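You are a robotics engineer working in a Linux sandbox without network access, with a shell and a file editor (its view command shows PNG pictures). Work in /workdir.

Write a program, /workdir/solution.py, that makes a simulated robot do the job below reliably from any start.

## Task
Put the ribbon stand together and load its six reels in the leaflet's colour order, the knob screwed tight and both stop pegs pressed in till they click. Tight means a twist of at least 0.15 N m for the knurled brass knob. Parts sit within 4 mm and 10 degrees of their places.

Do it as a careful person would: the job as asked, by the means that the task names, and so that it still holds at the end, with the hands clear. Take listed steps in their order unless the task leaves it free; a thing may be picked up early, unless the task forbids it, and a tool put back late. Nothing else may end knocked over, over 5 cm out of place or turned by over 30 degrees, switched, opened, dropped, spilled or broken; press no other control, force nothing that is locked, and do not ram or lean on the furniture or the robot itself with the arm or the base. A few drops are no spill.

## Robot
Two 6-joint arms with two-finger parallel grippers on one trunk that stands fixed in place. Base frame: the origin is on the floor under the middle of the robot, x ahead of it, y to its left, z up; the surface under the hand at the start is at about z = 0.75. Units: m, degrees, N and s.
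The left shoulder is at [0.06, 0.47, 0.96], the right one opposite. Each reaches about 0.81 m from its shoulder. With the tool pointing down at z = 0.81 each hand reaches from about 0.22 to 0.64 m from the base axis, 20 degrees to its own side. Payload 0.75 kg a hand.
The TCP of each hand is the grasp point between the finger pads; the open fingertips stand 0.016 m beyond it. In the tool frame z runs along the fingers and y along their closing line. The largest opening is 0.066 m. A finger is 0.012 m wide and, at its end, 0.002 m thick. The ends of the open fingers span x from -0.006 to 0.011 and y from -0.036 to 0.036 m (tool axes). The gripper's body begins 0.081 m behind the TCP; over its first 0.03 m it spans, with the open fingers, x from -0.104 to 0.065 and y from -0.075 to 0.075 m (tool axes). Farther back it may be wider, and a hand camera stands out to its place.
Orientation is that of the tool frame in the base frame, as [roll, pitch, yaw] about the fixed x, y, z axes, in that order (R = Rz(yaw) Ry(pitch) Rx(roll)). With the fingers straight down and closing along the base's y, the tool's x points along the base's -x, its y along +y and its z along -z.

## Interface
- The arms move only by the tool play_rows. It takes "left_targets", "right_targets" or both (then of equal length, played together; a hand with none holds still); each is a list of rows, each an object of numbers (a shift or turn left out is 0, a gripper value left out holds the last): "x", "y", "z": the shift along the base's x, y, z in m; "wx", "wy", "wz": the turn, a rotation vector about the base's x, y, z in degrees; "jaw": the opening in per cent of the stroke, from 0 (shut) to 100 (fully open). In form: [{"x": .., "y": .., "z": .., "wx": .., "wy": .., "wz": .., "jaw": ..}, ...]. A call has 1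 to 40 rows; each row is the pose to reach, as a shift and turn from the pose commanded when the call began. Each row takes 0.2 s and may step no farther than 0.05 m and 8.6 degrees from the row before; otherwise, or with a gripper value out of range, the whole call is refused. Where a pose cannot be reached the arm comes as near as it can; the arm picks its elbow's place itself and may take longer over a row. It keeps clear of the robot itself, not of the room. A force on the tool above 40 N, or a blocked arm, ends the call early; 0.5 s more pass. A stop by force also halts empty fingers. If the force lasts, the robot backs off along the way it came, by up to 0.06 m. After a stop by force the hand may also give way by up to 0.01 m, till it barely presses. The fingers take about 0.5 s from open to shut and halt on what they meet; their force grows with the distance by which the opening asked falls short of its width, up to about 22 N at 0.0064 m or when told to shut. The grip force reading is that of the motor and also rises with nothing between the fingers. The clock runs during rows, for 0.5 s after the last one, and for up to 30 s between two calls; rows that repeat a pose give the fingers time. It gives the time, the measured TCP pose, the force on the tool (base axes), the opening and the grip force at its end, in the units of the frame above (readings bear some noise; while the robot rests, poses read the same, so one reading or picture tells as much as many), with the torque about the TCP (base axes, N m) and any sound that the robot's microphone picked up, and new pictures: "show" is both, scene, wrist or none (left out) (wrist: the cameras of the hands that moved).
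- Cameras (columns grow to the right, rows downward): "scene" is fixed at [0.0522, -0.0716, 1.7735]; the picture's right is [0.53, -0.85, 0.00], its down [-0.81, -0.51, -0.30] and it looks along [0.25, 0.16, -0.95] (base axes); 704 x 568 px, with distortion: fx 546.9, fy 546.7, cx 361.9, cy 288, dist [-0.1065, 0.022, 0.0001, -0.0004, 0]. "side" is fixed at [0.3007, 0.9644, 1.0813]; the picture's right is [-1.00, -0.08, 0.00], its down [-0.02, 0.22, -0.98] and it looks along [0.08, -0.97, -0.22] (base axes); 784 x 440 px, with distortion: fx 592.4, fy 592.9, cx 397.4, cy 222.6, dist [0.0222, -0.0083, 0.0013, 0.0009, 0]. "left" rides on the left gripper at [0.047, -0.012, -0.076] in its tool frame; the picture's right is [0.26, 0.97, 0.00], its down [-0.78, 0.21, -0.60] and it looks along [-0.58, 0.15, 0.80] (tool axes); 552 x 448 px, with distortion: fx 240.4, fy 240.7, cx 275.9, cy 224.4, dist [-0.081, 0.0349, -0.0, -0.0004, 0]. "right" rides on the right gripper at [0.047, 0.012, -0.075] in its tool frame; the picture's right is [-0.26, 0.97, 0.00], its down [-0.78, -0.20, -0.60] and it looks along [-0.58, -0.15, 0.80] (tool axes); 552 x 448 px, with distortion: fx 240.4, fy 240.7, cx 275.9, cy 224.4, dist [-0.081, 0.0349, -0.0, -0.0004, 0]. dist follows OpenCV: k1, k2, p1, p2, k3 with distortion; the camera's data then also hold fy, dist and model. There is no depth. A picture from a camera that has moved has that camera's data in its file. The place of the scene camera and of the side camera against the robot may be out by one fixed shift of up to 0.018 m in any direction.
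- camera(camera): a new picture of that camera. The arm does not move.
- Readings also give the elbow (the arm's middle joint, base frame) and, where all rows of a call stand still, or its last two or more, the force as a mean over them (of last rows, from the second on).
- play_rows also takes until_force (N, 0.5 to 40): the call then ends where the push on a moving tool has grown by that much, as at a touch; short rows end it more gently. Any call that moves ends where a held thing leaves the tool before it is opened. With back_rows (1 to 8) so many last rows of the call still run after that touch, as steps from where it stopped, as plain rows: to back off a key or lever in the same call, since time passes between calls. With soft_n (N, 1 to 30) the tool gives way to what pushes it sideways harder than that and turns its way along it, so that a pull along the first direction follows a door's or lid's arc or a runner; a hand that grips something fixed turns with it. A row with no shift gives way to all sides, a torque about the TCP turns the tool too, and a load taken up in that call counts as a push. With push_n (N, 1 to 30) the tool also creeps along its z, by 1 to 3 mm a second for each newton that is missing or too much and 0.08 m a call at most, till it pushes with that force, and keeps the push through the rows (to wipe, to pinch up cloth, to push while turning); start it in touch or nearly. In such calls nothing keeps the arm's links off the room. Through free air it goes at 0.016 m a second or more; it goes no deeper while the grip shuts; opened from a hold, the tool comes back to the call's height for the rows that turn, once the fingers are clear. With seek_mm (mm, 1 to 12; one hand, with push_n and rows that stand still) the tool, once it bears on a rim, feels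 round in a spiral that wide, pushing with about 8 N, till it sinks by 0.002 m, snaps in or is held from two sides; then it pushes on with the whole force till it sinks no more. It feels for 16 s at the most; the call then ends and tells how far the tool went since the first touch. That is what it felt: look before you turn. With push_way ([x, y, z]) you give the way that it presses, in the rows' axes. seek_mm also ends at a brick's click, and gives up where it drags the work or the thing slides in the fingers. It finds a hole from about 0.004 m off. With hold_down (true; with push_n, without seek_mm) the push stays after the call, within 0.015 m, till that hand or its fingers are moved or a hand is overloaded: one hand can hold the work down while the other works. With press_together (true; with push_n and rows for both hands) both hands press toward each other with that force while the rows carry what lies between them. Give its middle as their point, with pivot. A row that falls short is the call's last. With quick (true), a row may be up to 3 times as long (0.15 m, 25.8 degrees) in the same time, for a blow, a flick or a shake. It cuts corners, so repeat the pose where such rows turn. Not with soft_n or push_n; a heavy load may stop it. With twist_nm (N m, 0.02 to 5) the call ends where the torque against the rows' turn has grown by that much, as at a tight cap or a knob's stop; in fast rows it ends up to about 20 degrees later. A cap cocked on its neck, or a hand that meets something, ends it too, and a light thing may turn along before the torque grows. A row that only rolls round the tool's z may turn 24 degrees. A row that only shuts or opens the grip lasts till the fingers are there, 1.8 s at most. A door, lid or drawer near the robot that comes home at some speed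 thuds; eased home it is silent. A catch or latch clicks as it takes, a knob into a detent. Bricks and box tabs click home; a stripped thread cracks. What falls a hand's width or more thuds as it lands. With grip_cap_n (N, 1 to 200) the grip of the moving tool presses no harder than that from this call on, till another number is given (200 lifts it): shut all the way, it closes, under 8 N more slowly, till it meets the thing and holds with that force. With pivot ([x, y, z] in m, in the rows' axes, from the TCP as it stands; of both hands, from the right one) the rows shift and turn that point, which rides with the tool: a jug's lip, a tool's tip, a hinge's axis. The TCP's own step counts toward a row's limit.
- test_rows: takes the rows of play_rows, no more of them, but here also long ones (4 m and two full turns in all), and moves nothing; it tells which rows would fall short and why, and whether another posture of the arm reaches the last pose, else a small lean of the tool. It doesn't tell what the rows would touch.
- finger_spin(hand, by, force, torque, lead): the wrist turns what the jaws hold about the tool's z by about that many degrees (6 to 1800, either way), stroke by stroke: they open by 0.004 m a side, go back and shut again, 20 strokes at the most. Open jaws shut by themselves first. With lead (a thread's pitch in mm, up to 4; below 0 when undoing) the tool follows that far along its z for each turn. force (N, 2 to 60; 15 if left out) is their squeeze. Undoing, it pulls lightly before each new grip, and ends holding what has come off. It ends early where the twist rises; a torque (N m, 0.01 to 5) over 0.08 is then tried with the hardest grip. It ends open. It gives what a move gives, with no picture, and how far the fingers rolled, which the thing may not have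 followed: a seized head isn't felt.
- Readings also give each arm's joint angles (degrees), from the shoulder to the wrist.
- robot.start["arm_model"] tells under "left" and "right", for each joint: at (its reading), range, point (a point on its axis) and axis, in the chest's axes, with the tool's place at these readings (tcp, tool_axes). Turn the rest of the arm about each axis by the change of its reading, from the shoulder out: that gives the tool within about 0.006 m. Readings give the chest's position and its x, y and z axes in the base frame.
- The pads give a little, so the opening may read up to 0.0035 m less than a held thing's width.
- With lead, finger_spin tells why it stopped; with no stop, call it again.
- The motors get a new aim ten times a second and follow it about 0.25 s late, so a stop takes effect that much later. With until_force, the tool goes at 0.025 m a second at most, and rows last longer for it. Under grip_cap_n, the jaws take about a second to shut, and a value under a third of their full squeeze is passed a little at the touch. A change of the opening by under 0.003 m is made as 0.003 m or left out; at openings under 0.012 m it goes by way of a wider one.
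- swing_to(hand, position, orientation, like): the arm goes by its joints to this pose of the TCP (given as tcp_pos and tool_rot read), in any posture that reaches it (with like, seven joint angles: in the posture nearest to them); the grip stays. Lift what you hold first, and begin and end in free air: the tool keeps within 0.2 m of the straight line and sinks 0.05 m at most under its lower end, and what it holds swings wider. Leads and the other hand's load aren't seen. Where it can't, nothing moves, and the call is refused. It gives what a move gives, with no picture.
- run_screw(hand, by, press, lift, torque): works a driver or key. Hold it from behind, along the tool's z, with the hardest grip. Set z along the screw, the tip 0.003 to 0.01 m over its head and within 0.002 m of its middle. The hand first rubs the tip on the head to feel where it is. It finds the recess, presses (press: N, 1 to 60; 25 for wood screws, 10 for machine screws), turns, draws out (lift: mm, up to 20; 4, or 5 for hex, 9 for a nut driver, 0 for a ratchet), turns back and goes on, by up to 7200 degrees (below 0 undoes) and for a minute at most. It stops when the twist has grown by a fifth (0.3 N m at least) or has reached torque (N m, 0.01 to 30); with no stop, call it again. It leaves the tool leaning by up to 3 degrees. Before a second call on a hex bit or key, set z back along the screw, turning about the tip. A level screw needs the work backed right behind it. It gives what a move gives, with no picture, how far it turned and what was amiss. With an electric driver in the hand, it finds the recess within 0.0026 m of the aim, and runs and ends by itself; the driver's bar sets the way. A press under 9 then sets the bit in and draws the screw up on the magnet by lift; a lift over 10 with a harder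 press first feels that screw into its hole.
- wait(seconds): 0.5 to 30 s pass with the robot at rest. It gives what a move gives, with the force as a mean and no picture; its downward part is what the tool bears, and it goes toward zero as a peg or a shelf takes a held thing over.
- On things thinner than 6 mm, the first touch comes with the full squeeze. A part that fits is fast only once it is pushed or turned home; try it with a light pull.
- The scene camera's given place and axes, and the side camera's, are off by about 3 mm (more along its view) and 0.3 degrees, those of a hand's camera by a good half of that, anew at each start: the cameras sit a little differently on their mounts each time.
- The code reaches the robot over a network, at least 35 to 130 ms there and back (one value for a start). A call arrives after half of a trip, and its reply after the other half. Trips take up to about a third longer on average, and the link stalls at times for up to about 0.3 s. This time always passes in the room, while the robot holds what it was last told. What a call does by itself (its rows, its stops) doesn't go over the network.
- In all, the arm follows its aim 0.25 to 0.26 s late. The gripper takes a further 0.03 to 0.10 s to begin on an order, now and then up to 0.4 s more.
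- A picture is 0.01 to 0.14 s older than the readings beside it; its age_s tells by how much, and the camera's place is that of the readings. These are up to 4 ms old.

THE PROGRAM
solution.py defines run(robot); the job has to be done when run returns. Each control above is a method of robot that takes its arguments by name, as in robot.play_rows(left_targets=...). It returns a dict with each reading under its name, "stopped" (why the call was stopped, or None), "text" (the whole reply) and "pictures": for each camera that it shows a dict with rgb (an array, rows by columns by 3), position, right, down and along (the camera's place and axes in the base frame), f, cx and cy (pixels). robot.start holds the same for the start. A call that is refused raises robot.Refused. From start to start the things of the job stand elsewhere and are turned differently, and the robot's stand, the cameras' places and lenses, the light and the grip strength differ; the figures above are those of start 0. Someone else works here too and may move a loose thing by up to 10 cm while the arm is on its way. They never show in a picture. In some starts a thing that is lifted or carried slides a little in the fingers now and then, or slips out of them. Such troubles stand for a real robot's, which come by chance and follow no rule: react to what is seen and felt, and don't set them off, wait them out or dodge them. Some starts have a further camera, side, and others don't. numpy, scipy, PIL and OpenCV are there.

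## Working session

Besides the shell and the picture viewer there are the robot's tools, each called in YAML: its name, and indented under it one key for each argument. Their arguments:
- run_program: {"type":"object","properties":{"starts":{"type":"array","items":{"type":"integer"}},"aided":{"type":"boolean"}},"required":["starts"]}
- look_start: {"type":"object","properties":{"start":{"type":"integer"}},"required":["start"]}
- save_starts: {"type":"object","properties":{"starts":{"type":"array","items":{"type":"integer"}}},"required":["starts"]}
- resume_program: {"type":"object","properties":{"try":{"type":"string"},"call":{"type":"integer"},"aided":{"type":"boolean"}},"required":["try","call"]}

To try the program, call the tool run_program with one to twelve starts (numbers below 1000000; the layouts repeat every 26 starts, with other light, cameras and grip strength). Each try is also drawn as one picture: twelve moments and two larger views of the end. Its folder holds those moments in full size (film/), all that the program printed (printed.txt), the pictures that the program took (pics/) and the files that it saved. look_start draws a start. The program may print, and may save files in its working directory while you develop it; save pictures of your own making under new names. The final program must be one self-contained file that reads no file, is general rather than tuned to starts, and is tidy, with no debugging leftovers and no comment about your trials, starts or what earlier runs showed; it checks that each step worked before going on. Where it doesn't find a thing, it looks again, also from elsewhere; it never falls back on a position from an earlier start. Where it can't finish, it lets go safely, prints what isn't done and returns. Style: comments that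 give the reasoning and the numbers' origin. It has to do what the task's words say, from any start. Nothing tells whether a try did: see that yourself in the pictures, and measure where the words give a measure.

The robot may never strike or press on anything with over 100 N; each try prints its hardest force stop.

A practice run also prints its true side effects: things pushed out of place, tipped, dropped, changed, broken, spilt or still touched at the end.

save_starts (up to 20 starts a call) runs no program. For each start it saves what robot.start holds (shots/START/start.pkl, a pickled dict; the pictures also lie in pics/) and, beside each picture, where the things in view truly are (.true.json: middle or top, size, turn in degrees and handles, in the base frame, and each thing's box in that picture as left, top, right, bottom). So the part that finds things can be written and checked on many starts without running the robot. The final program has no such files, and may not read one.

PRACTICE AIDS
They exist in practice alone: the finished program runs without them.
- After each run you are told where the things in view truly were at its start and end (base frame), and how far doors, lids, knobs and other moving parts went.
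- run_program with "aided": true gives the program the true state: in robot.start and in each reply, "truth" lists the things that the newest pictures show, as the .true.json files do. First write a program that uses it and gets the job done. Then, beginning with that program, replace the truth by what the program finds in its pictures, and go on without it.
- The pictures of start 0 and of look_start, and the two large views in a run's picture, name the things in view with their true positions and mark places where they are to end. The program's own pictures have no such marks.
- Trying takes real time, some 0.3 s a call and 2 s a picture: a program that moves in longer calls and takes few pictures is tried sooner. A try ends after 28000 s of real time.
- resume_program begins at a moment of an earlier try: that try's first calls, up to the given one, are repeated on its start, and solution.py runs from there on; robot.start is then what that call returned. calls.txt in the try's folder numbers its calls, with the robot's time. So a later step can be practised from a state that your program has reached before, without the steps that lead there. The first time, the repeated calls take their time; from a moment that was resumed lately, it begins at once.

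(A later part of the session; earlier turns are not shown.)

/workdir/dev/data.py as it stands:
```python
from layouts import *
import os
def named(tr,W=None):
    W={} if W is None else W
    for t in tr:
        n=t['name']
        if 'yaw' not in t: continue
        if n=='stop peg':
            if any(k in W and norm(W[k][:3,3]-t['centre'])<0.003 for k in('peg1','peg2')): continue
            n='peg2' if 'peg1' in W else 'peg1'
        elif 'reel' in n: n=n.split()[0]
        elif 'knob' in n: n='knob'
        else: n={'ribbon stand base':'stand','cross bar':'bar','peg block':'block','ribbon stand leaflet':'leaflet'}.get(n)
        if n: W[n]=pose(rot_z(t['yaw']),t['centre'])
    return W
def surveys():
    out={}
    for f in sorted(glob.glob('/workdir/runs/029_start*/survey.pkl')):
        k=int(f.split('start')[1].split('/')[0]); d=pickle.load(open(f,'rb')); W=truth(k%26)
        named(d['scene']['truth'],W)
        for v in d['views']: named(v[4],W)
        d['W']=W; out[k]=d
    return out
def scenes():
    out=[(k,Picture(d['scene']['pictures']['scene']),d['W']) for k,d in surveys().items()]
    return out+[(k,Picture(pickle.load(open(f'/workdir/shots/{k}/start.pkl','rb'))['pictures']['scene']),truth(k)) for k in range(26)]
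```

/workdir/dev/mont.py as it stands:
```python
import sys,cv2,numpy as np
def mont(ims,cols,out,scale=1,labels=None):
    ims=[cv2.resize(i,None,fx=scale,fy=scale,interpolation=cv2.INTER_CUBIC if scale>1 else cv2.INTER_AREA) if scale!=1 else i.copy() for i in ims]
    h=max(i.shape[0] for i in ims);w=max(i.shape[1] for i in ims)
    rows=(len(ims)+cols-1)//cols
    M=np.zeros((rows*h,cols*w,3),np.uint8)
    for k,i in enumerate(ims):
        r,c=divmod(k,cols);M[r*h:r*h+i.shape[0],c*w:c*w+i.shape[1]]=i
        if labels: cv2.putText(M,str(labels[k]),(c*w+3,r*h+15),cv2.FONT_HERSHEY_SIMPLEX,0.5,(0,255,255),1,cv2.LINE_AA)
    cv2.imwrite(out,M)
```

```bash
cd /workdir; cat src/g_plan.py src/h_hand.py src/z_main.py
```

```text
# ---------------------------------------------------------------------------
# Planning: which hand takes a part how, where it is handed over, and where the stand must stand.
# ---------------------------------------------------------------------------
STANDOFF = 0.07         # a hand looks at a part from this far back along its fingers
LIFT = 0.05             # and lifts it this far, over the other parts
EASE = 0.012            # aiming this much too high, the soft arm takes most of the stand's weight
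PEEK = 0.022            # a held part hides the stud, so the hand looks past it from either side
RELAY_COST = 2.5        # putting a part down and taking it again, on the scale of Arm.strain

# A way holds a part's poses (stand axes) as it goes on, once for each turn that the part is free to make.
Way = namedtuple("Way", "kind poses costs")
Grasp = namedtuple("Grasp", "cost arm site hold")


def stud_way(kind, turns, height):
    """Down over the stud, for a part of that height."""
    top = STUD_TOP + height / 2
    run = pose(None, [(0, 0, top + 0.03), (0, PEEK, top + 0.012), (0, -PEEK, top + 0.012), (0, 0, SEAT + 0.024)])
    return Way(kind, pose(rot_z(vec(*turns)))[:, None] @ run, np.zeros(len(turns)))


def end_way(kind, turn, points):
    """At an end of the bar, turned as `turn` says or up to 30 degrees off that about the part's axis."""
    spins = vec(0, 15, -15, 30, -30)
    return Way(kind, pose((turn @ rot_z(spins))[:, None], points), np.abs(spins) / 15)


def reel_way(end, place):
    return end_way(REEL, frame((end, 0, 0), -UP), [(end * x, 0, BAR_AXIS) for x in (0.16, place + 0.015)])


def peg_way(end):
    seated = BAR_AXIS + ROD_RADIUS + PEG_HEAD / 2
    points = [(end * (PEG_HOLE + 0.02), 0, seated + 0.03), (end * PEG_HOLE, 0, seated)]
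    return end_way(PEG, frame(UP, (end, 0, 0)), points)


BAR_WAY = stud_way(BAR, (0, 180), HUB_HEIGHT)
KNOB_WAY = stud_way(KNOB, range(0, 360, 45), KNOB_HEIGHT)
END_WAYS = [way for end in (-1, 1) for way in (reel_way(end, REEL_PLACES[0]), peg_way(end))]


class Planner:
    def __init__(self, cell):
        self.cell = cell
        self.failures = Counter()       # a grasp or a move that has failed gives way to the next best
        self.hemmed_in = []             # parts that no hand gets at till the stand has made room

    def way_costs(self, arm, way, part, stands, obstacles):
        """The cost of each turn of a way, for a part that lies so in the hand, at one stand pose or many."""
        runs = stands[..., None, None, :, :] @ way.poses @ inv(part)
        return arm.strain(runs, way.kind.opening, obstacles) + way.costs

    def best_turn(self, arm, way, part):
        """The cost and the end pose of the best turn of a way, with the stand where it is."""
        costs = self.way_costs(arm, way, part, self.cell.stand.pose, self.cell.obstacles(*self.assembly()))
        return costs.min(), way.poses[costs.argmin(), -1]

    def assembly(self):
        stand = self.cell.stand
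        return [part for part in self.cell.parts if part is stand or part.rides(stand)]

    def grasp_run(self, thing, sites, hold):
        """The tool's poses for taking a part up from each site (or rolling it over), or for putting it down there."""
        tools = sites @ inv(hold.part)
        run = [tools @ pose(None, -back * UP) for back in (0.0, STANDOFF / 2, STANDOFF)]
        run += [shifted(tools, (EASE if thing.kind is STAND else LIFT) * UP)]
        return np.stack(run + [sites @ step @ inv(hold.part) for step in thing.rest.roll if hold.final], -3)

    def grasp_costs(self, arm, thing, sites, hold, obstacles):
        return arm.strain(self.grasp_run(thing, sites, hold), hold.opening or thing.kind.opening, obstacles)

    def grasps(self, thing, avoid=(), without=()):
        """For each arm and hold, the best way to take a part from where it lies, with some things more or fewer."""
        sites = np.array([turned(thing.pose, rot_z(spin)) for spin in thing.rest.spins])
        obstacles, found = self.cell.obstacles(thing, *without, also=avoid), []
        for arm, hold in product(self.cell.arms, thing.rest.holds):
            costs = self.grasp_costs(arm, thing, sites, hold, obstacles) + hold.cost
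            costs += 0.7 * self.failures[thing, arm, id(hold)]
            if np.isfinite(costs.min()):
                found.append(Grasp(costs.min(), arm, sites[costs.argmin()], hold))
        return sorted(found, key=lambda grasp: grasp.cost)

    def best_few(self, grasps, count=4):
        return [grasp for arm in self.cell.arms for grasp in [g for g in grasps if g.arm is arm][:count]]

    def onward(self, rest, way):
        """The holds from a rest that lead onto the stand (or roll the part over), as grasps with no site."""
        grasps = [Grasp(hold.cost + (0.0 if rest.roll else self.best_turn(arm, way, hold.part)[0]), arm, None, hold)
                  for arm, hold in product(self.cell.arms, rest.holds) if hold.final]
        return sorted((grasp for grasp in grasps if np.isfinite(grasp.cost)), key=lambda grasp: grasp.cost)

    def site_costs(self, thing, sites, things):
        """What it costs to lay a part at each site: it needs bare table, and room among the things."""
        balls = thing.shape.balls
        centres = moved_balls(sites, balls)
        bare = (self.cell.bare[cell_of(centres)] - balls[:, 3]).min(-1)
        room = Obstacles(things, None).clearance(centres, balls[:, 3]).min(-1)
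        # A peg may roll, so the edge of the table is kept at a distance.
        return np.where((bare > 0.012) & (room > 0.012), 2 * np.maximum(1 - bare / 0.05, 0) + (1 - room / 0.05), np.inf)

    def lay_down(self, thing, grasps, onward=None, avoid=(), run=()):
        """The best of the grasps and a site to lay the part at, from which one of `onward` takes it up again.

        The site leaves room for the things to `avoid`, and for the stand to slide through the poses of `run`.
        """
        rest = thing.rest
        x, y = np.mgrid[0.24:0.66:0.025, -0.45:0.6:0.025].reshape(2, -1, 1)
        sites = rest.at(x, y, vec(*ALL_ROUND))
        lane = [Thing("room", STAND, place=T) for T in run]
        costs = self.site_costs(thing, sites, [*self.cell.known(thing), *avoid, *lane])
        free = np.isfinite(costs).any(1)
        sites, costs = sites[free], costs[free] + np.linalg.norm(sites[free][..., :3, 3] - thing.pose[:3, 3], axis=-1)
        obstacles = Obstacles([other for other in self.cell.known(thing) if not other.rides(thing)] + list(avoid),
                              self.cell.clutter)
        if onward is not None:
            taking = np.min([np.full(costs.shape, np.inf)] + [
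                self.grasp_costs(grasp.arm, thing, sites, grasp.hold, obstacles) + grasp.cost
                for grasp in self.best_few(onward, 3)], axis=0)
            costs = costs + np.min([np.roll(taking, -spin // 15, 1) for spin in rest.spins], axis=0)
        sites, costs = sites[np.isfinite(costs)], costs[np.isfinite(costs)]
        best = (np.inf, None, None)
        for grasp in self.best_few(grasps) if len(sites) else ():
            total = costs + grasp.cost + self.grasp_costs(grasp.arm, thing, sites, grasp.hold, obstacles)
            best = min(best, (total.min(), grasp, sites[total.argmin()]), key=lambda entry: entry[0])
        return best

    def fetch(self, thing, way):
        """The grasp to begin with, and the site to lay the part at if that grasp doesn't lead onto the stand."""
        grasps, onward = self.grasps(thing), self.onward(thing.rest, way)
        best = min([(grasp.cost + next_.cost - grasp.hold.cost, grasp, None) for grasp, next_ in product(grasps, onward)
                    if grasp.arm is next_.arm and grasp.hold is next_.hold] + [(np.inf, None, None)],
                   key=lambda entry: entry[0])
        if best[0] > RELAY_COST + 1.0:
            cost, grasp, site = self.lay_down(thing, grasps, onward)
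            best = min(best, (cost + RELAY_COST, grasp, site), key=lambda entry: entry[0])
        return best

    def hemming(self, stands, part):
        """How badly the loaded stand hems in a part, at each pose: 1 if it leaves the hand 5 mm, 0 from 15 mm on."""
        room = np.full(len(stands), 0.005)
        for grasp in self.best_few(self.grasps(part, without=self.assembly())):
            q = grasp.arm.margins(self.grasp_run(part, grasp.site, grasp.hold))[0]
            centres, radii = grasp.arm.balls(q, grasp.hold.opening or part.kind.opening)
            rooms = [LOADED.shape.distance(moved_balls(inv(stands), balls)) - radii for balls in centres]
            room = np.maximum(room, np.min(rooms, axis=(0, 2)))
        return np.maximum(1.5 - room / 0.01, 0)

    def work_costs(self, stands, ways):
        """How awkward the ways are, each with its best arm, for each of these poses of the stand."""
        obstacles = Obstacles([self.cell.leaflet, self.cell.platform], self.cell.clutter)
        costs = sum((25.0 * self.hemming(stands, part) for part in self.hemmed_in if part in self.cell.loose()),
                    np.zeros(len(stands)))
        for way in ways:
            able = np.isfinite(costs)
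            part = way.kind.rests[0].holds[0].part
            costs[able] += np.min([self.way_costs(arm, way, part, stands[able], obstacles).min(-1)
                                   for arm in self.cell.arms], axis=0)
        return costs

    def stand_run(self, ways):
        """How to slide the stand to where the ways are easy: the first grasp, its run of poses, the parts in its way.

        It is the cheapest path over a grid of the stand's poses, with a layer for standing free and one for each grasp.
        """
        cell, stand = self.cell, self.cell.stand
        loose = cell.loose()
        fixed = [thing for thing in cell.known(*loose, *self.assembly()) if thing.carrier is None]
        sites, tightness, here, (froms, tos, lengths) = self.stand_grid(fixed)
        count, obstacles = len(sites), Obstacles(fixed, cell.clutter)
        gaps = np.array([self.gaps(sites, part) for part in loose]).reshape(-1, count)
        # A part is in the way where the stand comes within 12 mm of it, or nearer than it is already.
        hit = gaps < np.minimum(0.012, gaps[:, [here]] - 0.001)
        asides = np.array([RELAY_COST + 10 * self.failures[part] if self.grasps(part) else 1000.0 for part in loose])
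        lengths = lengths + tightness[tos] + asides @ (hit[:, tos] & ~hit[:, froms])
        grasps, edges = self.stand_grasps(), []
        first = {(grasp.arm, id(grasp.hold)): grasp.cost for grasp in self.grasps(stand)}
        for layer, grasp in enumerate(grasps, 1):
            strains = self.grasp_costs(grasp.arm, stand, sites, grasp.hold, obstacles)
            taking = strains + grasp.hold.cost
            taking[here] = first.get((grasp.arm, id(grasp.hold)), np.inf)
            # The wrist can't roll on from one end of its range to the other.
            q = grasp.arm.margins(sites @ inv(grasp.hold.part))[0][:, 3::2]
            smooth = np.abs(q[froms] - q[tos]).max(1) < 90
            sliding = np.where(smooth, lengths + 0.02 * (strains[froms] + strains[tos]), np.inf)
            free, held = np.arange(count), layer * count + np.arange(count)
            for edge in ((free, held, taking + RELAY_COST), (held, free, strains + 0.01),
                         (held[froms], held[tos], sliding)):
                edges.append(np.array(edge)[:, np.isfinite(edge[2])])
        rows, columns, weights = np.hstack(edges)
        graph = csr_matrix((weights, (rows.astype(int), columns.astype(int))), ((len(grasps) + 1) * count,) * 2)
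        costs, previous = dijkstra(graph, indices=here, return_predecessors=True, limit=500.0)
        costs = costs[:count] + self.site_costs(stand, sites, fixed)
        # A part that ends close to the stand is harder to take.
        costs += 1.5 * (~hit * np.maximum(1 - gaps / 0.05, 0)).sum(0)
        able = np.isfinite(costs)
        work = self.work_costs(sites[able], ways)
        costs[able] += np.where(work < self.work_costs(sites[[here]], ways) - 1.0, 1.5 * work, np.inf)
        if not np.isfinite(costs.min()):
            return None, None, []
        path = [costs.argmin()]
        while path[0] != here:
            path.insert(0, previous[path[0]])
        run = np.array(list(takewhile(lambda node: node >= count, path[1:]))) % count
        return grasps[path[1] // count - 1], sites[run], [part for part, near in zip(loose, hit) if near[run].any()]

    def stand_grasps(self):
        """The grasps of the stand, within reach or not, that keep the gripper clear of the parts on it."""
        stand, grasps = self.cell.stand, []
        riders = Obstacles([part for part in self.assembly() if part is not stand], None)
        for arm, hold in product(self.cell.arms, stand.rest.holds):
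            balls = gripper_balls(arm.hand, STAND.opening)
            if riders.clearance(moved_balls(self.grasp_run(stand, stand.pose, hold), balls), balls[:, 3]).min() > 0.001:
                grasps.append(Grasp(0.0, arm, stand.pose, hold))
        return grasps

    def stand_grid(self, fixed):
        """Poses of the stand, 15 mm and 15 degrees apart, on bare table and clear of the fixed things.

        Gives them, a cost for each that is in a tight spot, the number of the present one, and the steps between them.
        """
        stand, balls = self.cell.stand, self.cell.stand.shape.balls
        steps = np.mgrid[-20:21, -20:21, -8:9].reshape(3, -1).T
        sites = stand.rest.at(*(vec(*stand.pose[:2, 3], stand.yaw()) + steps * (0.015, 0.015, 15)).T)
        here = len(steps) // 2
        bare = (self.cell.bare[cell_of(moved_balls(sites, balls))] - balls[:, 3]).min(-1)
        able = (bare > min(0.0, bare[here]) - 0.005) & (np.hypot(*steps.T[:2]) < 20.5)
        room = np.full(len(steps), -np.inf)
        room[able] = np.min([self.gaps(sites[able], thing) for thing in fixed], axis=0)
        able = room > min(0.005, room[here] - 0.002)
        numbers = np.pad(np.where(able, np.cumsum(able) - 1, -1).reshape(41, 41, 17), 1, constant_values=-1)
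        links = []
        for step in steps[np.abs(steps).max(1) == 1]:
            tos = numbers[tuple((steps[able] + step + (21, 21, 9)).T)]
            # A metre of sliding costs 4, a quarter turn 1.
            length = norm(step * (0.06, 0.06, 1 / 6))
            links.append((np.flatnonzero(tos >= 0), tos[tos >= 0], np.full((tos >= 0).sum(), length)))
        tightness = 1.5 * np.maximum(1 - room[able] / 0.015, 0)
        return sites[able], tightness, able[:here].sum(), map(np.concatenate, zip(*links))

    def gaps(self, stands, thing):
        """How far a thing lies from the stand at each of these poses; the smaller of the two is taken as balls."""
        stand = self.cell.stand
        if thing.kind.rests[0] is None:
            shape, balls, poses = thing.shape, stand.shape.balls, inv(thing.pose) @ stands
        else:
            shape, balls, poses = stand.shape, thing.shape.balls, inv(stands) @ thing.pose
        return (shape.distance(moved_balls(poses, balls)) - balls[:, 3]).min(-1)


# ---------------------------------------------------------------------------
# Handling: taking parts up, laying them down, and moving the stand.
# ---------------------------------------------------------------------------
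class Handler:
    def __init__(self, cell):
        self.cell, self.planner = cell, Planner(cell)

    def grip(self, part, grasp):
        """Come in along the fingers, looking twice on the way, and grip the part."""
        cell, arm, held = self.cell, grasp.arm, grasp.hold.part
        middle = apply(inv(held), GRIP) * (part.kind is BAR, 0, 1)      # the part's middle between the pads

        def tool(back):
            return part.pose @ inv(held) @ pose(None, (0, 0, -back))

        def cost(site):
            return self.planner.grasp_costs(arm, part, site[None], grasp.hold, cell.obstacles(part))[0]

        part.put(grasp.site)
        self.planner.failures[part, arm, id(grasp.hold)] += 1
        cell.move(arm, tool(STANDOFF), grasp.hold.opening or part.kind.opening)
        arm.way_out = arm.pose
        for back, reach in ((0.03, 0.02), (0.0, 0.004)):
            cell.watch(arm.look(), part, reach, middle)
            # Following a part that lies a few degrees otherwise swings the wide gripper by centimetres.
            if np.greater(gap(part.pose, grasp.site), (0.004, 3.0)).any() and cost(part.pose) > cost(grasp.site) + 1.5:
                raise Moved(f"the {part.name} does not lie as planned")
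            arm.settle(tool(back), way=arm.pose[:3, 2], within=0.001, tries=3)
            if gap(arm.pose, tool(back))[0] > 0.005:
                raise Trouble(f"the {arm.hand} hand does not get to the {part.name}")
        arm.set_jaw(0.0, 4)
        # The pads centre the part and square it; about their closing line it stays as it lay.
        lay = inv(arm.pose) @ part.pose
        shift = (apply(lay, middle) - apply(held, middle)) * (1, 0, 1)
        turn = rot_y(rotvec(lay[:3, :3] @ held[:3, :3].T)[1])
        part.put(arm.pose @ turned(shifted(held, shift), turn, middle), arm)
        part.askew = False
        cell.check_grip(arm)
        self.planner.failures[part, arm, id(grasp.hold)] -= 1

    def pick(self, part, grasp):
        arm = grasp.arm
        self.grip(part, grasp)
        # A part that has rolled under the platform is drawn out first.
        under = PLATFORM_EDGE + 0.003 - (moved_balls(part.pose, part.shape.balls)[:, 0] - part.shape.balls[:, 3]).min()
        if under > 0:
            arm.glide(shifted(arm.pose, (under, 0, 0)), 0.004)
        arm.way_out = shifted(arm.pose, LIFT * UP)
        arm.withdraw()
        self.cell.measure_hold(arm, arm.look())

    def roll_over(self, part, grasp):
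        """Turn a part that lies wrongly past its edge, and let it tip onto its next face."""
        arm, rests = grasp.arm, part.kind.rests
        self.grip(part, grasp)
        for T in part.pose @ np.array(part.rest.roll) @ inv(part.local):
            arm.glide(T, 0.004)
        arm.relax()
        level = grasp.site[2, 3] - part.rest.pose[2, 3]
        part.rest = rests[rests.index(part.rest) - 1]
        part.put(part.levelled(shifted(part.pose, (level + part.rest.pose[2, 3] - part.pose[2, 3]) * UP)))
        self.let_go(arm, arm.width + 0.011, arm.pose @ pose(None, (0, 0, -STANDOFF)))

    def slide_stand(self, grasp, run):
        """At long reach the arm can't lift the stand, so it slides."""
        arm, stand = grasp.arm, self.cell.stand
        self.grip(stand, grasp)
        tools = run @ inv(stand.rest.at(*stand.pose[:2, 3], stand.yaw())) @ arm.pose
        try:
            legs = [arm.line(shifted(A, EASE * UP), shifted(B, EASE * UP), 0.008) for A, B in zip(tools, tools[1:])]
            if not all(legs):
                self.planner.failures[stand, arm, id(grasp.hold)] += 5
                raise Trouble(f"the {arm.hand} arm can't slide the stand that way")
            arm.follow(sum(legs, []))
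            arm.glide(tools[-1])
        finally:
            arm.relax()
            stand.put(stand.rest.at(*stand.pose[:2, 3], stand.yaw()))
            self.let_go(arm, STAND.opening, arm.pose @ pose(None, (0, 0, -STANDOFF)))

    def put_down(self, arm, site):
        """Lower the held part at a site till the table bears it, and let go."""
        cell, part = self.cell, self.cell.held(arm)

        def tool(up):
            T = site @ inv(part.local)
            tips = np.vstack([apply(T, on_finger(FINGER_BLADE, sign, arm.width)) for sign in (-1, 1)])
            return shifted(T, (up + max(0.0, TABLE + 0.002 - tips[:, 2].min())) * UP)

        cell.move(arm, tool(LIFT))
        cell.measure_hold(arm, arm.look())
        arm.way_out = arm.pose
        arm.glide(tool(0.01), rest=0)
        # The table's height is known to some 1.5 mm, and the soft arm takes up that much.
        arm.glide(tool(-0.0015), 0.003)
        arm.relax()
        part.put(part.levelled(shifted(part.pose, (site[2, 3] - part.pose[2, 3]) * UP)))
        self.let_go(arm, arm.width + 0.014, arm.pose @ pose(None, (0, 0, -STANDOFF)))

    def let_go(self, arm, opening, way_out):
        arm.way_out = way_out
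        arm.set_jaw(opening)
        arm.withdraw()

    def set_down(self, arm, onward=None):
        """Find a site for the held part, as it lies in the fingers now, and put it there."""
        part = self.cell.held(arm)
        for held, next_ in product((part.local, part.rest.holds[0].part), (onward, None)):
            _, _, site = self.planner.lay_down(part, [Grasp(0.0, arm, None, Hold(held))], next_)
            if site is not None:
                part.put(arm.pose @ held, arm)
                return self.put_down(arm, site)
        raise Trouble(f"there is no room for the {part.name}")

    def lay_aside(self, part, avoid, run=()):
        """Move a part off the stand's run, to where it can still be taken when something stands as `avoid` says."""
        _, grasp, site = self.planner.lay_down(part, self.planner.grasps(part), None, avoid, run)
        if grasp is None:
            self.planner.failures[part] += 1
            raise Trouble(f"the {part.name} can't be moved out of the way")
        self.pick(part, grasp)
        self.put_down(grasp.arm, site)
        self.cell.survey()

    def fetch(self, part, way):
        """Get the part into a hand so that it can go its way; gives the arm and the turn that suits the way best.

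        No hand reaches all of the table and both ends of the bar, so the part may be handed over by way of the table.
        """
        cell, planner = self.cell, self.planner
        for _ in range(9):
            if part.carrier is None:
                cell.require(part)
                _, grasp, site = planner.fetch(part, way)
                if grasp is None:
                    self.free(part)
                    continue
                try:
                    (self.roll_over if part.rest.roll and site is None else self.pick)(part, grasp)
                except Moved:
                    if part.missing:
                        raise
                    # The hand has seen how it lies now.
                    grasp.arm.withdraw()
                    continue
                if site is not None:
                    self.put_down(grasp.arm, site)
                if part.carrier is None:
                    cell.survey()
                    continue
            arm = part.carrier
            cost, end = planner.best_turn(arm, way, part.local)
            suits = any(hold.final and hold.near(part.local) for hold in part.rest.holds)
            if np.isfinite(cost) and suits and not part.askew and not part.rest.roll:
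                return arm, end[:3, :3]
            self.set_down(arm, planner.onward(part.rest, way))
            cell.survey()
        raise Trouble(f"no hand gets a good hold of the {part.name}")

    def free(self, part):
        """Clear away the nearest neighbour of a part that no hand can get at, or have the stand make room."""
        planner = self.planner
        room = Thing("room", Kind(Shape().rod(2, (0, 0, 0), 0.02, 0.07, "card")), place=pose(None, part.pose[:3, 3]))
        near = [(other.shape.distance(apply(inv(other.pose), part.pose[:3, 3])), other)
                for other in self.cell.loose() if other is not part and planner.grasps(other)]
        distance, other = min(near, key=lambda entry: entry[0], default=(np.inf, None))
        # A part that has fallen on the stand's plate would only ride along.
        if part not in planner.hemmed_in and part.pose[2, 3] < TABLE + PLATE_TOP:
            if planner.grasps(part, without=planner.assembly()) and not planner.grasps(part, without=[other]):
                planner.hemmed_in.append(part)
                raise Trouble(f"the stand hems in the {part.name}")
        if distance > 0.1:
            raise Trouble(f"no hand can get at the {part.name}")
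        self.lay_aside(other, [room])

    def place_stand(self, ways, bearable):
        """Slide the stand to where the ways are easy, if they cost more than `bearable` where it is."""
        cell, planner, stand = self.cell, self.planner, self.cell.stand
        for _ in range(12):
            cell.require(stand)
            cost = planner.work_costs(stand.pose[None], ways)[0]
            if cost <= bearable:
                return
            grasp, run, in_way = planner.stand_run(ways)
            if grasp is None:
                break
            if in_way:
                self.lay_aside(in_way[0], [Thing("room", LOADED, place=run[-1])], run[1:])
            else:
                self.slide_stand(grasp, run)
                cell.survey()
        if not np.isfinite(cost):
            raise Trouble("the stand can't be brought within reach of both hands")

    def clear_round_stand(self, next_name):
        """Move the parts that would be hard to get at once the stand is loaded, but for the one that is next."""
        room = [Thing("room", LOADED, place=self.cell.stand.pose)]
        for part in self.cell.loose():
            if part.known and part.name != next_name and not self.planner.failures[part]:
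                now, later = (min([grasp.cost for grasp in self.planner.grasps(part, avoid)], default=np.inf)
                              for avoid in ((), room))
                if later > now + RELAY_COST:
                    self.lay_aside(part, room)


def run(robot):
    job, steps = Job(Cell(robot)), None
    try:
        job.attempt("finding the arms' errors", job.cell.calibrate, 3)
        job.attempt("reading the leaflet", job.cell.require, 2)
        steps = job.steps()
        while steps:
            job.attempt(steps[0].name, partial(job.do, steps))
            steps.pop(0)
    except Trouble as trouble:
        print(trouble)
    with suppress(Trouble):
        job.finish()
    if steps == []:
        print("Done: the stand is together, loaded and pegged.")
    else:
        print("Not done:", ", ".join(step.name for step in steps) if steps else "all of the job")
```

```bash
cd /workdir; cat dev/dry.py; echo ------; cat dev/dry_state.py; echo -----; cat dev/lib.py; echo ----; cat exp/debug.py | head -80; cat runs/076_start357/calls.txt | head -5; ls -la runs/076_start357 runs/076_start356 runs/076_start358
```

```text
from data import *
np.set_printoptions(precision=2)
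class Fake:
    class Refused(Exception): pass
def setup(k,seed=0):
    d=pickle.load(open(f'/workdir/shots/{k}/start.pkl','rb')); r=Fake(); r.start=d; c=Cell(r); W=truth(k)
    S={kk%26:v for kk,v in SUR.items()}
    if k in S: W=S[k]['W']
    P=Picture((S[k]['scene'] if k in S else d)['pictures']['scene']); P.table=table_colour([P])
    for n,t in dict(stand=c.stand,bar=c.bar,knob=c.knob,block=c.block,peg1=c.pegs[0],peg2=c.pegs[1],**c.reels).items():
        if n in W: t.put(t.rest.at(*W[n][:2,3],bearing(W[n][:3,0])+(180 if 'peg' in n else 0)))
    if 'leaflet' in W: c.leaflet.local=W['leaflet']@pose(rot_x(59.5),(0,-.097,-.1267))
    else: c.leaflet.local=(read_leaflet(P) or (0,pose(rot_z(-90)@rot_x(59.5),(.72,.05,.756))))[1]
    if k in S: c.map_table(P)
    else:
        x,y=CELLS[...,0],CELLS[...,1]; front=min(t.pose[0,3] for t in c.parts if t.known)-.04; right=min(t.pose[1,3] for t in c.parts if t.known)-.04
        left=max(t.pose[1,3] for t in c.parts if t.known)+.08
        c.bare=GRID*ndimage.distance_transform_edt((x>front)&(y>right)&(y<left)); c.clutter=GRID*ndimage.distance_transform_edt((y>right)&(y<left))
    g=np.random.default_rng(k+100*seed)
    for a in c.arms: a.offset=g.normal(0,1,6)*(1,.5,.6,2.5,1.6,2.5); a.q=PARKED.copy()
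    return c
SUR=surveys()
def desc(g): 
    T=g.site@inv(g.hold.part); return f"{g.arm.hand[0]}t{angle_between(T[:3,2],-UP):.0f}"
def dry(k,seed=0):
    t0=time.time(); c=setup(k,seed); p=Planner(c); out=[]; ways=[BAR_WAY,KNOB_WAY]+END_WAYS; S0=c.stand.pose
    def view(): return draw({**{n:t.pose for n,t in c.reels.items() if t.known},**{n:t.pose for n,t in dict(stand=c.stand,bar=c.bar,knob=c.knob,block=c.block,peg1=c.pegs[0],peg2=c.pegs[1]).items() if t.known},'leaflet':pose(rot_z(bearing(c.leaflet.pose[:3,0])),apply(c.leaflet.pose,(0,.19,0)))},[S0])
    now=p.work_costs(c.stand.pose[None],ways)[0]; out.append(f'now {now:.1f}')
    if now>4:
        cost,g,site=p.stand_site(ways)
        if g is None: out.append('NO STAND SITE'); print(k,*out); return view()
        out.append(f'S {cost:.1f} {desc(g)}/{g.cost:.1f} w{p.work_costs(site[None],ways)[0]:.1f}')
        for t in c.parts:
            if t.known and t.kind.opening and t is not c.stand and p.gaps(site,t)<0.012:
                cc,g,s=p.lay_down(t,p.grasps(t),avoid=[Thing('x',STAND,place=site)]); out.append(f'aside {t.name[:4]} {cc:.1f}')
                if g: t.put(s)
        c.stand.put(site)
    im=view()
    steps=[(c.bar,BAR_WAY),(c.knob,KNOB_WAY)]+[(c.reels[n],reel_way(e,x)) for x,pr in zip(REEL_PLACES,(('green','yellow'),('blue','pink'),('purple','red'))) for e,n in zip((-1,1),pr)]+[(c.pegs[0],peg_way(-1)),(c.pegs[1],peg_way(1))]
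    for t,way in steps:
        if not t.known: continue
        s=t.name[:2] if t.kind is not PEG else 'peg'
        for n in range(3):
            cost,g,site=p.fetch(t,way)
            if g is None: s+=f':FAIL({len(p.grasps(t))},{len(p.onward(t.rest,way))})'; break
            s+=f':{desc(g)}={cost:.1f}'
            if site is None: break
            t.put(site); cv2.drawMarker(im,(int(290-site[1,3]*500),int(330-(site[0,3]-0.15)*500)),COL.get(t.colour,(0,0,0)),cv2.MARKER_TILTED_CROSS,8,2)
        T=way.poses[0,-1]
        if t is c.bar: T=pose(None,(0,0,BAR_AXIS))
        t.put(c.stand.pose@T,c.stand); out.append(s)
    print(k,*out,f'{time.time()-t0:.0f}s',flush=True); return im
if __name__=='__main__':
    ks=list(eval(sys.argv[1])); ims=[dry(k,int(sys.argv[3]) if len(sys.argv)>3 else 0) for k in ks]; mont(ims,5,f'/workdir/v/{sys.argv[2]}.png',0.75,ks)
------
src = open("dry.py").read(); exec(src[:src.index("def dry(")])
def load(path, k=0):
    c = setup(k); st = pickle.load(open(path, "rb"))
    for a, d in zip(c.arms, st["arms"]): a.__dict__.update(d)
    for t, (local, who, rest, missing, *firm) in zip(c.parts, st["parts"]):
        t.local, t.rest, t.missing, t.firm = local, t.kind.rests[rest], missing, any(firm)
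        t.carrier = None if who is None else c.arms[list(SIDE).index(who)] if isinstance(who, str) else c.parts[who]
    c.leaflet.local = st["leaflet"]; c.__dict__.update(st["cell"]); c.bare, c.clutter = (m.astype(float) for m in st["maps"])
    return c
def dry_place(c, tag=""):
    p = Planner(c); ways = [BAR_WAY, KNOB_WAY] + END_WAYS; out = [tag]; t0 = time.time()
    for it in range(16):
        S0 = c.stand.pose
        now = p.work_costs(S0[None], ways)[0]
        if now <= 4: break
        g, run, inw = p.stand_run(ways)
        if g is None: out.append(f"NONE {now:.1f}"); break
        if inw:
            t = inw[0]; cc, gg, s = p.lay_down(t, p.grasps(t), None, [Thing("room", LOADED, place=run[-1])], run[1:])
            if gg is None: out.append(f"CANT {t.name[:4]}"); p.failures[t] += 1; continue
            out.append(f"aside {t.name[:4]} {cc:.1f}"); t.put(s); continue
        f = lambda T: f"({T[0,3]*1000:.0f},{T[1,3]*1000:.0f},{bearing(T[:3,0]):.0f})"
        out.append(f"{f(S0)}-{len(run)}>{f(run[-1])} {desc(g)} w{p.work_costs(run[-1:], ways)[0]:.1f} blk{p.gaps(run, c.block).min()*1000:.0f} lf{p.gaps(run, c.leaflet).min()*1000:.0f}")
        c.stand.put(run[-1])
    print(*out, f"{time.time()-t0:.0f}s", sep=" | ", flush=True)
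if __name__ == "__main__": dry_place(load(sys.argv[1]))
-----
import sys,pickle,glob,json,time
sys.path.insert(0,'/workdir/dev')
from mont import mont
for f in sorted(glob.glob('/workdir/src/[a-y]_*.py')): exec(compile(open(f).read(),f,'exec'))
np.set_printoptions(precision=4,suppress=True,linewidth=200)
def overlay(pic,items,zoom=2,box=None):
    im=cv2.resize(pic.rgb.astype(np.uint8)[:,:,::-1],None,fx=zoom,fy=zoom,interpolation=cv2.INTER_CUBIC)
    allp=[]
    for k,(sh,X) in enumerate(items):
        _,px,n,st,w=visible_edges(pic,sh,X,[i for j,i in enumerate(items) if j!=k])
        allp.append(px)
        for p,s in zip(px,st):
            q=np.rint((p+0.5)*zoom-0.5).astype(int)
            cv2.circle(im,tuple(map(int,q)),1 if zoom>2.5 else 0,(0,255,0) if s.any() else (255,255,0),-1)
    if box=='auto':
        p=np.vstack(allp); 
        if len(p)==0: return im
        lo=np.maximum(p.min(0)-10,0);hi=p.max(0)+10; box=[*lo,*hi]
    if box is not None:
        b=(np.array(box)*zoom).astype(int); im=im[b[1]:b[3],b[0]:b[2]]
    return im
def handlog(run):
    out=[];last=None
    for tag,r in pickle.load(open(f'/workdir/runs/{run}/log.pkl','rb')):
        if 'left_tcp_pos' in r: last=r
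        for c,p in (r.get('pictures') or {}).items():
            out.append((tag,c,p,last,r.get('truth')))
    return out
def readT(r,h): return pose(Rotation.from_euler('xyz',r[h+'_tool_rot'],degrees=True).as_matrix(),r[h+'_tcp_pos'])
def darkmask(P):
    m=(P.soft.max(2)<55)&(P.soft.max(2)-P.soft.min(2)<9)
    m=cv2.morphologyEx(m.astype(np.uint8),cv2.MORPH_OPEN,np.ones((7,7)))
    n,lab=cv2.connectedComponents(m); keep=np.unique(lab[-60:]); m=np.isin(lab,keep[keep>0]).astype(np.uint8)
    P.hidden=cv2.dilate(m,np.ones((9,9)))>0
def score(P,S,X,screens=()):
    pts,px,n,st,w=visible_edges(P,S,X,screens)
    if len(pts)<3: return 0,1e-9
    r,l=edge_profiles(P,px,n,st,np.array([-.5,0,.5])); c=np.maximum(r[:,1],0)/(l[:,1]+20)
    return (w*c/(c+0.1)).sum(),w.sum()
def calib(make,D,views,names,spread,rounds=2,stepmm=0.25,span=6):
    for it in range(rounds):
        for k in names:
            vals=D[k]+np.arange(-span,span+1)*stepmm*1e-3/(it+1); sc=[]
            for v in vals:
                S=make({**D,k:v}); a=np.array([score(P,S,fit_shape(P,S,X,spread,(2,)).X) for P,X in views]); sc.append(a[:,0].sum()/a[:,1].sum())
            D[k]=float(vals[np.argmax(ndimage.gaussian_filter1d(np.array(sc),0.8,mode='nearest'))])
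            S=make(D); views[:]=[(P,fit_shape(P,S,X,spread,(3,2)).X) for P,X in views]
        print({k:round(v*1000,2) for k,v in D.items()})
    return D
----


# ======================= development only: logging, overlays, resume =======================
import pickle, os, sys, time, traceback
np.set_printoptions(precision=1, suppress=True, linewidth=200)
class D:
    n = 0; t = 0.0; k = 0; truth = []; job = None; pics = {}; log = None; last = None
def log(*a):
    D.log.write(f"{D.n:4d} {D.t:6.1f} " + " ".join(str(x) for x in a) + "\n"); D.log.flush()
_print = print
def print(*a):
    _print(f"[{D.n}]", *a); log("!!!", *a)
def true_of(name):
    key = {"stand": "stand base", "knob": "knurled", "spare block": "peg block"}.get(name, name.replace(" reel", " ribbon reel"))
    return [t for t in D.truth if key in t["name"] and "yaw" in t]
def true_rel(name):
    s = true_of("stand"); out = []
    for t in true_of(name):
        if name == "stand" or not s: out.append(f"{t['centre']} y{t['yaw']:.0f} t{t['tilt']}")
        else:
            S = pose(rot_z(s[0]["yaw"]), (*s[0]["centre"][:2], TABLE)); out.append(f"{apply(inv(S), t['centre'])*1000} y{wrap(t['yaw']-s[0]['yaw']):.0f} t{t['tilt']}")
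    return " ".join(out)
_call = Cell.call
def call(self, control, **kw):
    try: r = _call(self, control, **kw)
    except Refusal as e:
        log("REFUSED", str(e)[:200]); raise
    D.n += 1; D.t = r.get("t", D.t); D.last = r if "left_ft_force" in r else D.last
    if r.get("pictures") and r.get("truth"): D.truth = r["truth"]
    extra = [l[:160] for l in r["text"].split("\n") if not l.startswith(("t:", "left_", "right_", "chest", "stops so far", "left joints", "right joints", "taken", "truth"))]
    if extra and control != "camera": log("  >>", control, extra)
    return r
Cell.call = call
_pic_init = Picture.__init__
def pic_init(self, data):
    _pic_init(self, data); self.no = D.n; self.raw = {k: v for k, v in data.items() if k != "rgb"}
Picture.__init__ = pic_init
_fit_thing = fit_thing
def fit_thing(picture, thing, guesses, spread, reach, others, axes=np.eye(3), tries=3, but=()):
    fit = _fit_thing(picture, thing, guesses, spread, reach, others, axes, tries, but)
    who = sys._getframe(1).f_code.co_name
    if who not in ("search", "landmarks", "survey") or (who == "survey" and fit.share < 0.6):
        G = guesses[0]
        log(f"    fit {who} {thing.name} pic {picture.no} share {fit.share:.2f} n {fit.amount:.0f} off", (fit.pose - G)[:3, 3] * 1000, rotvec(fit.pose[:3, :3] @ G[:3, :3].T))
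        pickle.dump((picture.no, who, thing.name, D.job.cell.parts.index(thing), picture.raw, picture.place, np.packbits(picture.hidden), list(guesses), spread, reach, axes, fit.pose,
                     [(D.job.cell.parts.index(o) if o in D.job.cell.parts else -1, o.pose, o.rides(thing) * (1 + o.firm)) for o in others], thing.pose), D.fits)
        D.fits.flush()
        if picture.no not in D.pics:
            D.pics[picture.no] = 1; cv2.imwrite(f"ov/{picture.no:04d}.png", picture.rgb.astype(np.uint8)[:, :, ::-1])
    return fit
def wrap_method(cls, name, before=None, after=None):
    old = getattr(cls, name)
    def new(self, *a, **k):
        if before: before(self, *a, **k)
        n = D.n; r = old(self, *a, **k)
        if after: after(self, r, D.n - n, *a, **k)
        return r
    setattr(cls, name, new)
def desc(g):
    T = g.site @ inv(g.hold.part); return f"{g.arm.hand} tilt {angle_between(T[:3,2],-UP):.0f} cost {g.cost:.1f} at {g.site[:3,3]*1000} final {g.hold.final}"
def rel(cell, part): 
    r = inv(cell.stand.pose) @ part.pose; return f"{r[:3,3]*1000} z{r[:3,2]*57.3} x{r[:3,0]*57.3}"
def force(a): return np.array(D.last.get(a.hand + "_ft_force", [0, 0, 0]))
wrap_method(Arm, "settle", after=lambda s, r, n, T, tip=GRIP, *a, **k: log("  settle", r, n, (apply(s.pose, tip) - apply(T, tip)) * 1000, f"{gap(s.pose,T)[1]:.1f}", "q", s.q))
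wrap_method(Arm, "roll", after=lambda s, r, n, *a, **k: log("  roll", f"q6 {s.q[5]:.0f} lag {s.aim[5]-s.q[5]:.1f} tq", s.torque[2], "F", force(s), "w", s.width, s.pose[:3, 3] * 1000))
wrap_method(Arm, "travel", after=lambda s, r, n, goal, *a, **k: log("  travel", s.hand, n, "miss", (s.pose - s.tool(goal))[:3, 3] * 1000, "q", s.q))
wrap_method(Arm, "set_jaw", after=lambda s, r, n, *a, **k: log("  jaw", a, s.width))
def played(s, r, n, *a, **k):
    if k.get("push_way"):
        p = D.job.cell.held(s); log("  push", k["push_n"], s.pose[:3, 3] * 1000, "F", force(s), "tip", apply(inv(D.job.cell.bar.pose) @ p.pose, PEG_TIP) * 1000 - (0, 0, 6) if p else "")
    if k.get("twist_nm"): log("  wind", k.get("push_n"), f"q6 {s.q[5]:.0f} tq", s.torque[2], "F", force(s), "w", s.width, apply(s.pose, KNOB_HOLD[:3, 3]) * 1000, f"h {D.job.cell.knob.local[2,3]*1000:.1f}")
wrap_method(Arm, "play", after=played)
def regripped(s, r, n, a):
    t = true_of("stand"); log("  regrip", f"stand {s.cell.stand.pose[:3,3]*1000} {s.cell.stand.yaw():.1f}", "knob in tool", (inv(a.pose) @ s.cell.knob.pose)[:3, 3] * 1000, "TRUE", true_rel("knob"), true_rel("stand"))
wrap_method(Job, "regrip", after=regripped)
wrap_method(Handler, "pick", before=lambda s, p, g: log("PICK", p.name, desc(g)),
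            after=lambda s, r, n, p, g: log("  held", p.name, g.arm.width, (p.local - g.hold.part)[:3, 3] * 1000, rotvec(p.local[:3, :3] @ g.hold.part[:3, :3].T)))
wrap_method(Handler, "roll_over", before=lambda s, p, g: log("ROLL", p.name, p.kind.rests.index(p.rest), desc(g)))
wrap_method(Cell, "check_rest", before=lambda c, pic, p, fit: log("    rest", p.kind.rests.index(p.rest), "TRUE", true_rel(p.name)))
wrap_method(Handler, "slide_stand", before=lambda s, g, site: log("SLIDE", desc(g), "steps", len(site), "to", site[-1, :3, 3] * 1000, f"{bearing(site[-1,:3,0]):.0f} from {s.cell.stand.yaw():.0f}"),
1 3.0 s play_rows
2 7.4 s play_rows
3 7.5 s camera
4 17.8 s play_rows
5 17.8 s camera
runs/076_start356:
total 1384
drwxr-xr-x   4 agent agent    4096 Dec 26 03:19 .
drwxr-xr-x 238 agent agent   12288 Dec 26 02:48 ..
-rw-r--r--   1 agent agent   18034 Jan  1  1970 calls.txt
drwxr-xr-x   2 agent agent    4096 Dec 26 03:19 film
-rw-r--r--   1 agent agent 1209227 Jan  1  1970 film.png
drwxr-xr-x   2 agent agent   12288 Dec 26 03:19 pics
-rw-r--r--   1 agent agent     156 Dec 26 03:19 printed.txt
-rw-r--r--   1 agent agent  146441 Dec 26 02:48 solution.py

runs/076_start357:
total 1376
drwxr-xr-x   4 agent agent    4096 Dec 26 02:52 .
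drwxr-xr-x 238 agent agent   12288 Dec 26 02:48 ..
-rw-r--r--   1 agent agent     554 Jan  1  1970 calls.txt
drwxr-xr-x   2 agent agent    4096 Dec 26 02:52 film
-rw-r--r--   1 agent agent 1230570 Jan  1  1970 film.png
drwxr-xr-x   2 agent agent    4096 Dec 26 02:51 pics
-rw-r--r--   1 agent agent       0 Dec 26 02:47 printed.txt
-rw-r--r--   1 agent agent  146441 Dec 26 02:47 solution.py

runs/076_start358:
total 1288
drwxr-xr-x   4 agent agent    4096 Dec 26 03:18 .
drwxr-xr-x 238 agent agent   12288 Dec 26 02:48 ..
-rw-r--r--   1 agent agent   19809 Jan  1  1970 calls.txt
drwxr-xr-x   2 agent agent    4096 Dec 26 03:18 film
-rw-r--r--   1 agent agent 1113849 Jan  1  1970 film.png
drwxr-xr-x   2 agent agent   12288 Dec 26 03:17 pics
-rw-r--r--   1 agent agent     147 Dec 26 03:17 printed.txt
-rw-r--r--   1 agent agent  146441 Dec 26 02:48 solution.py
```

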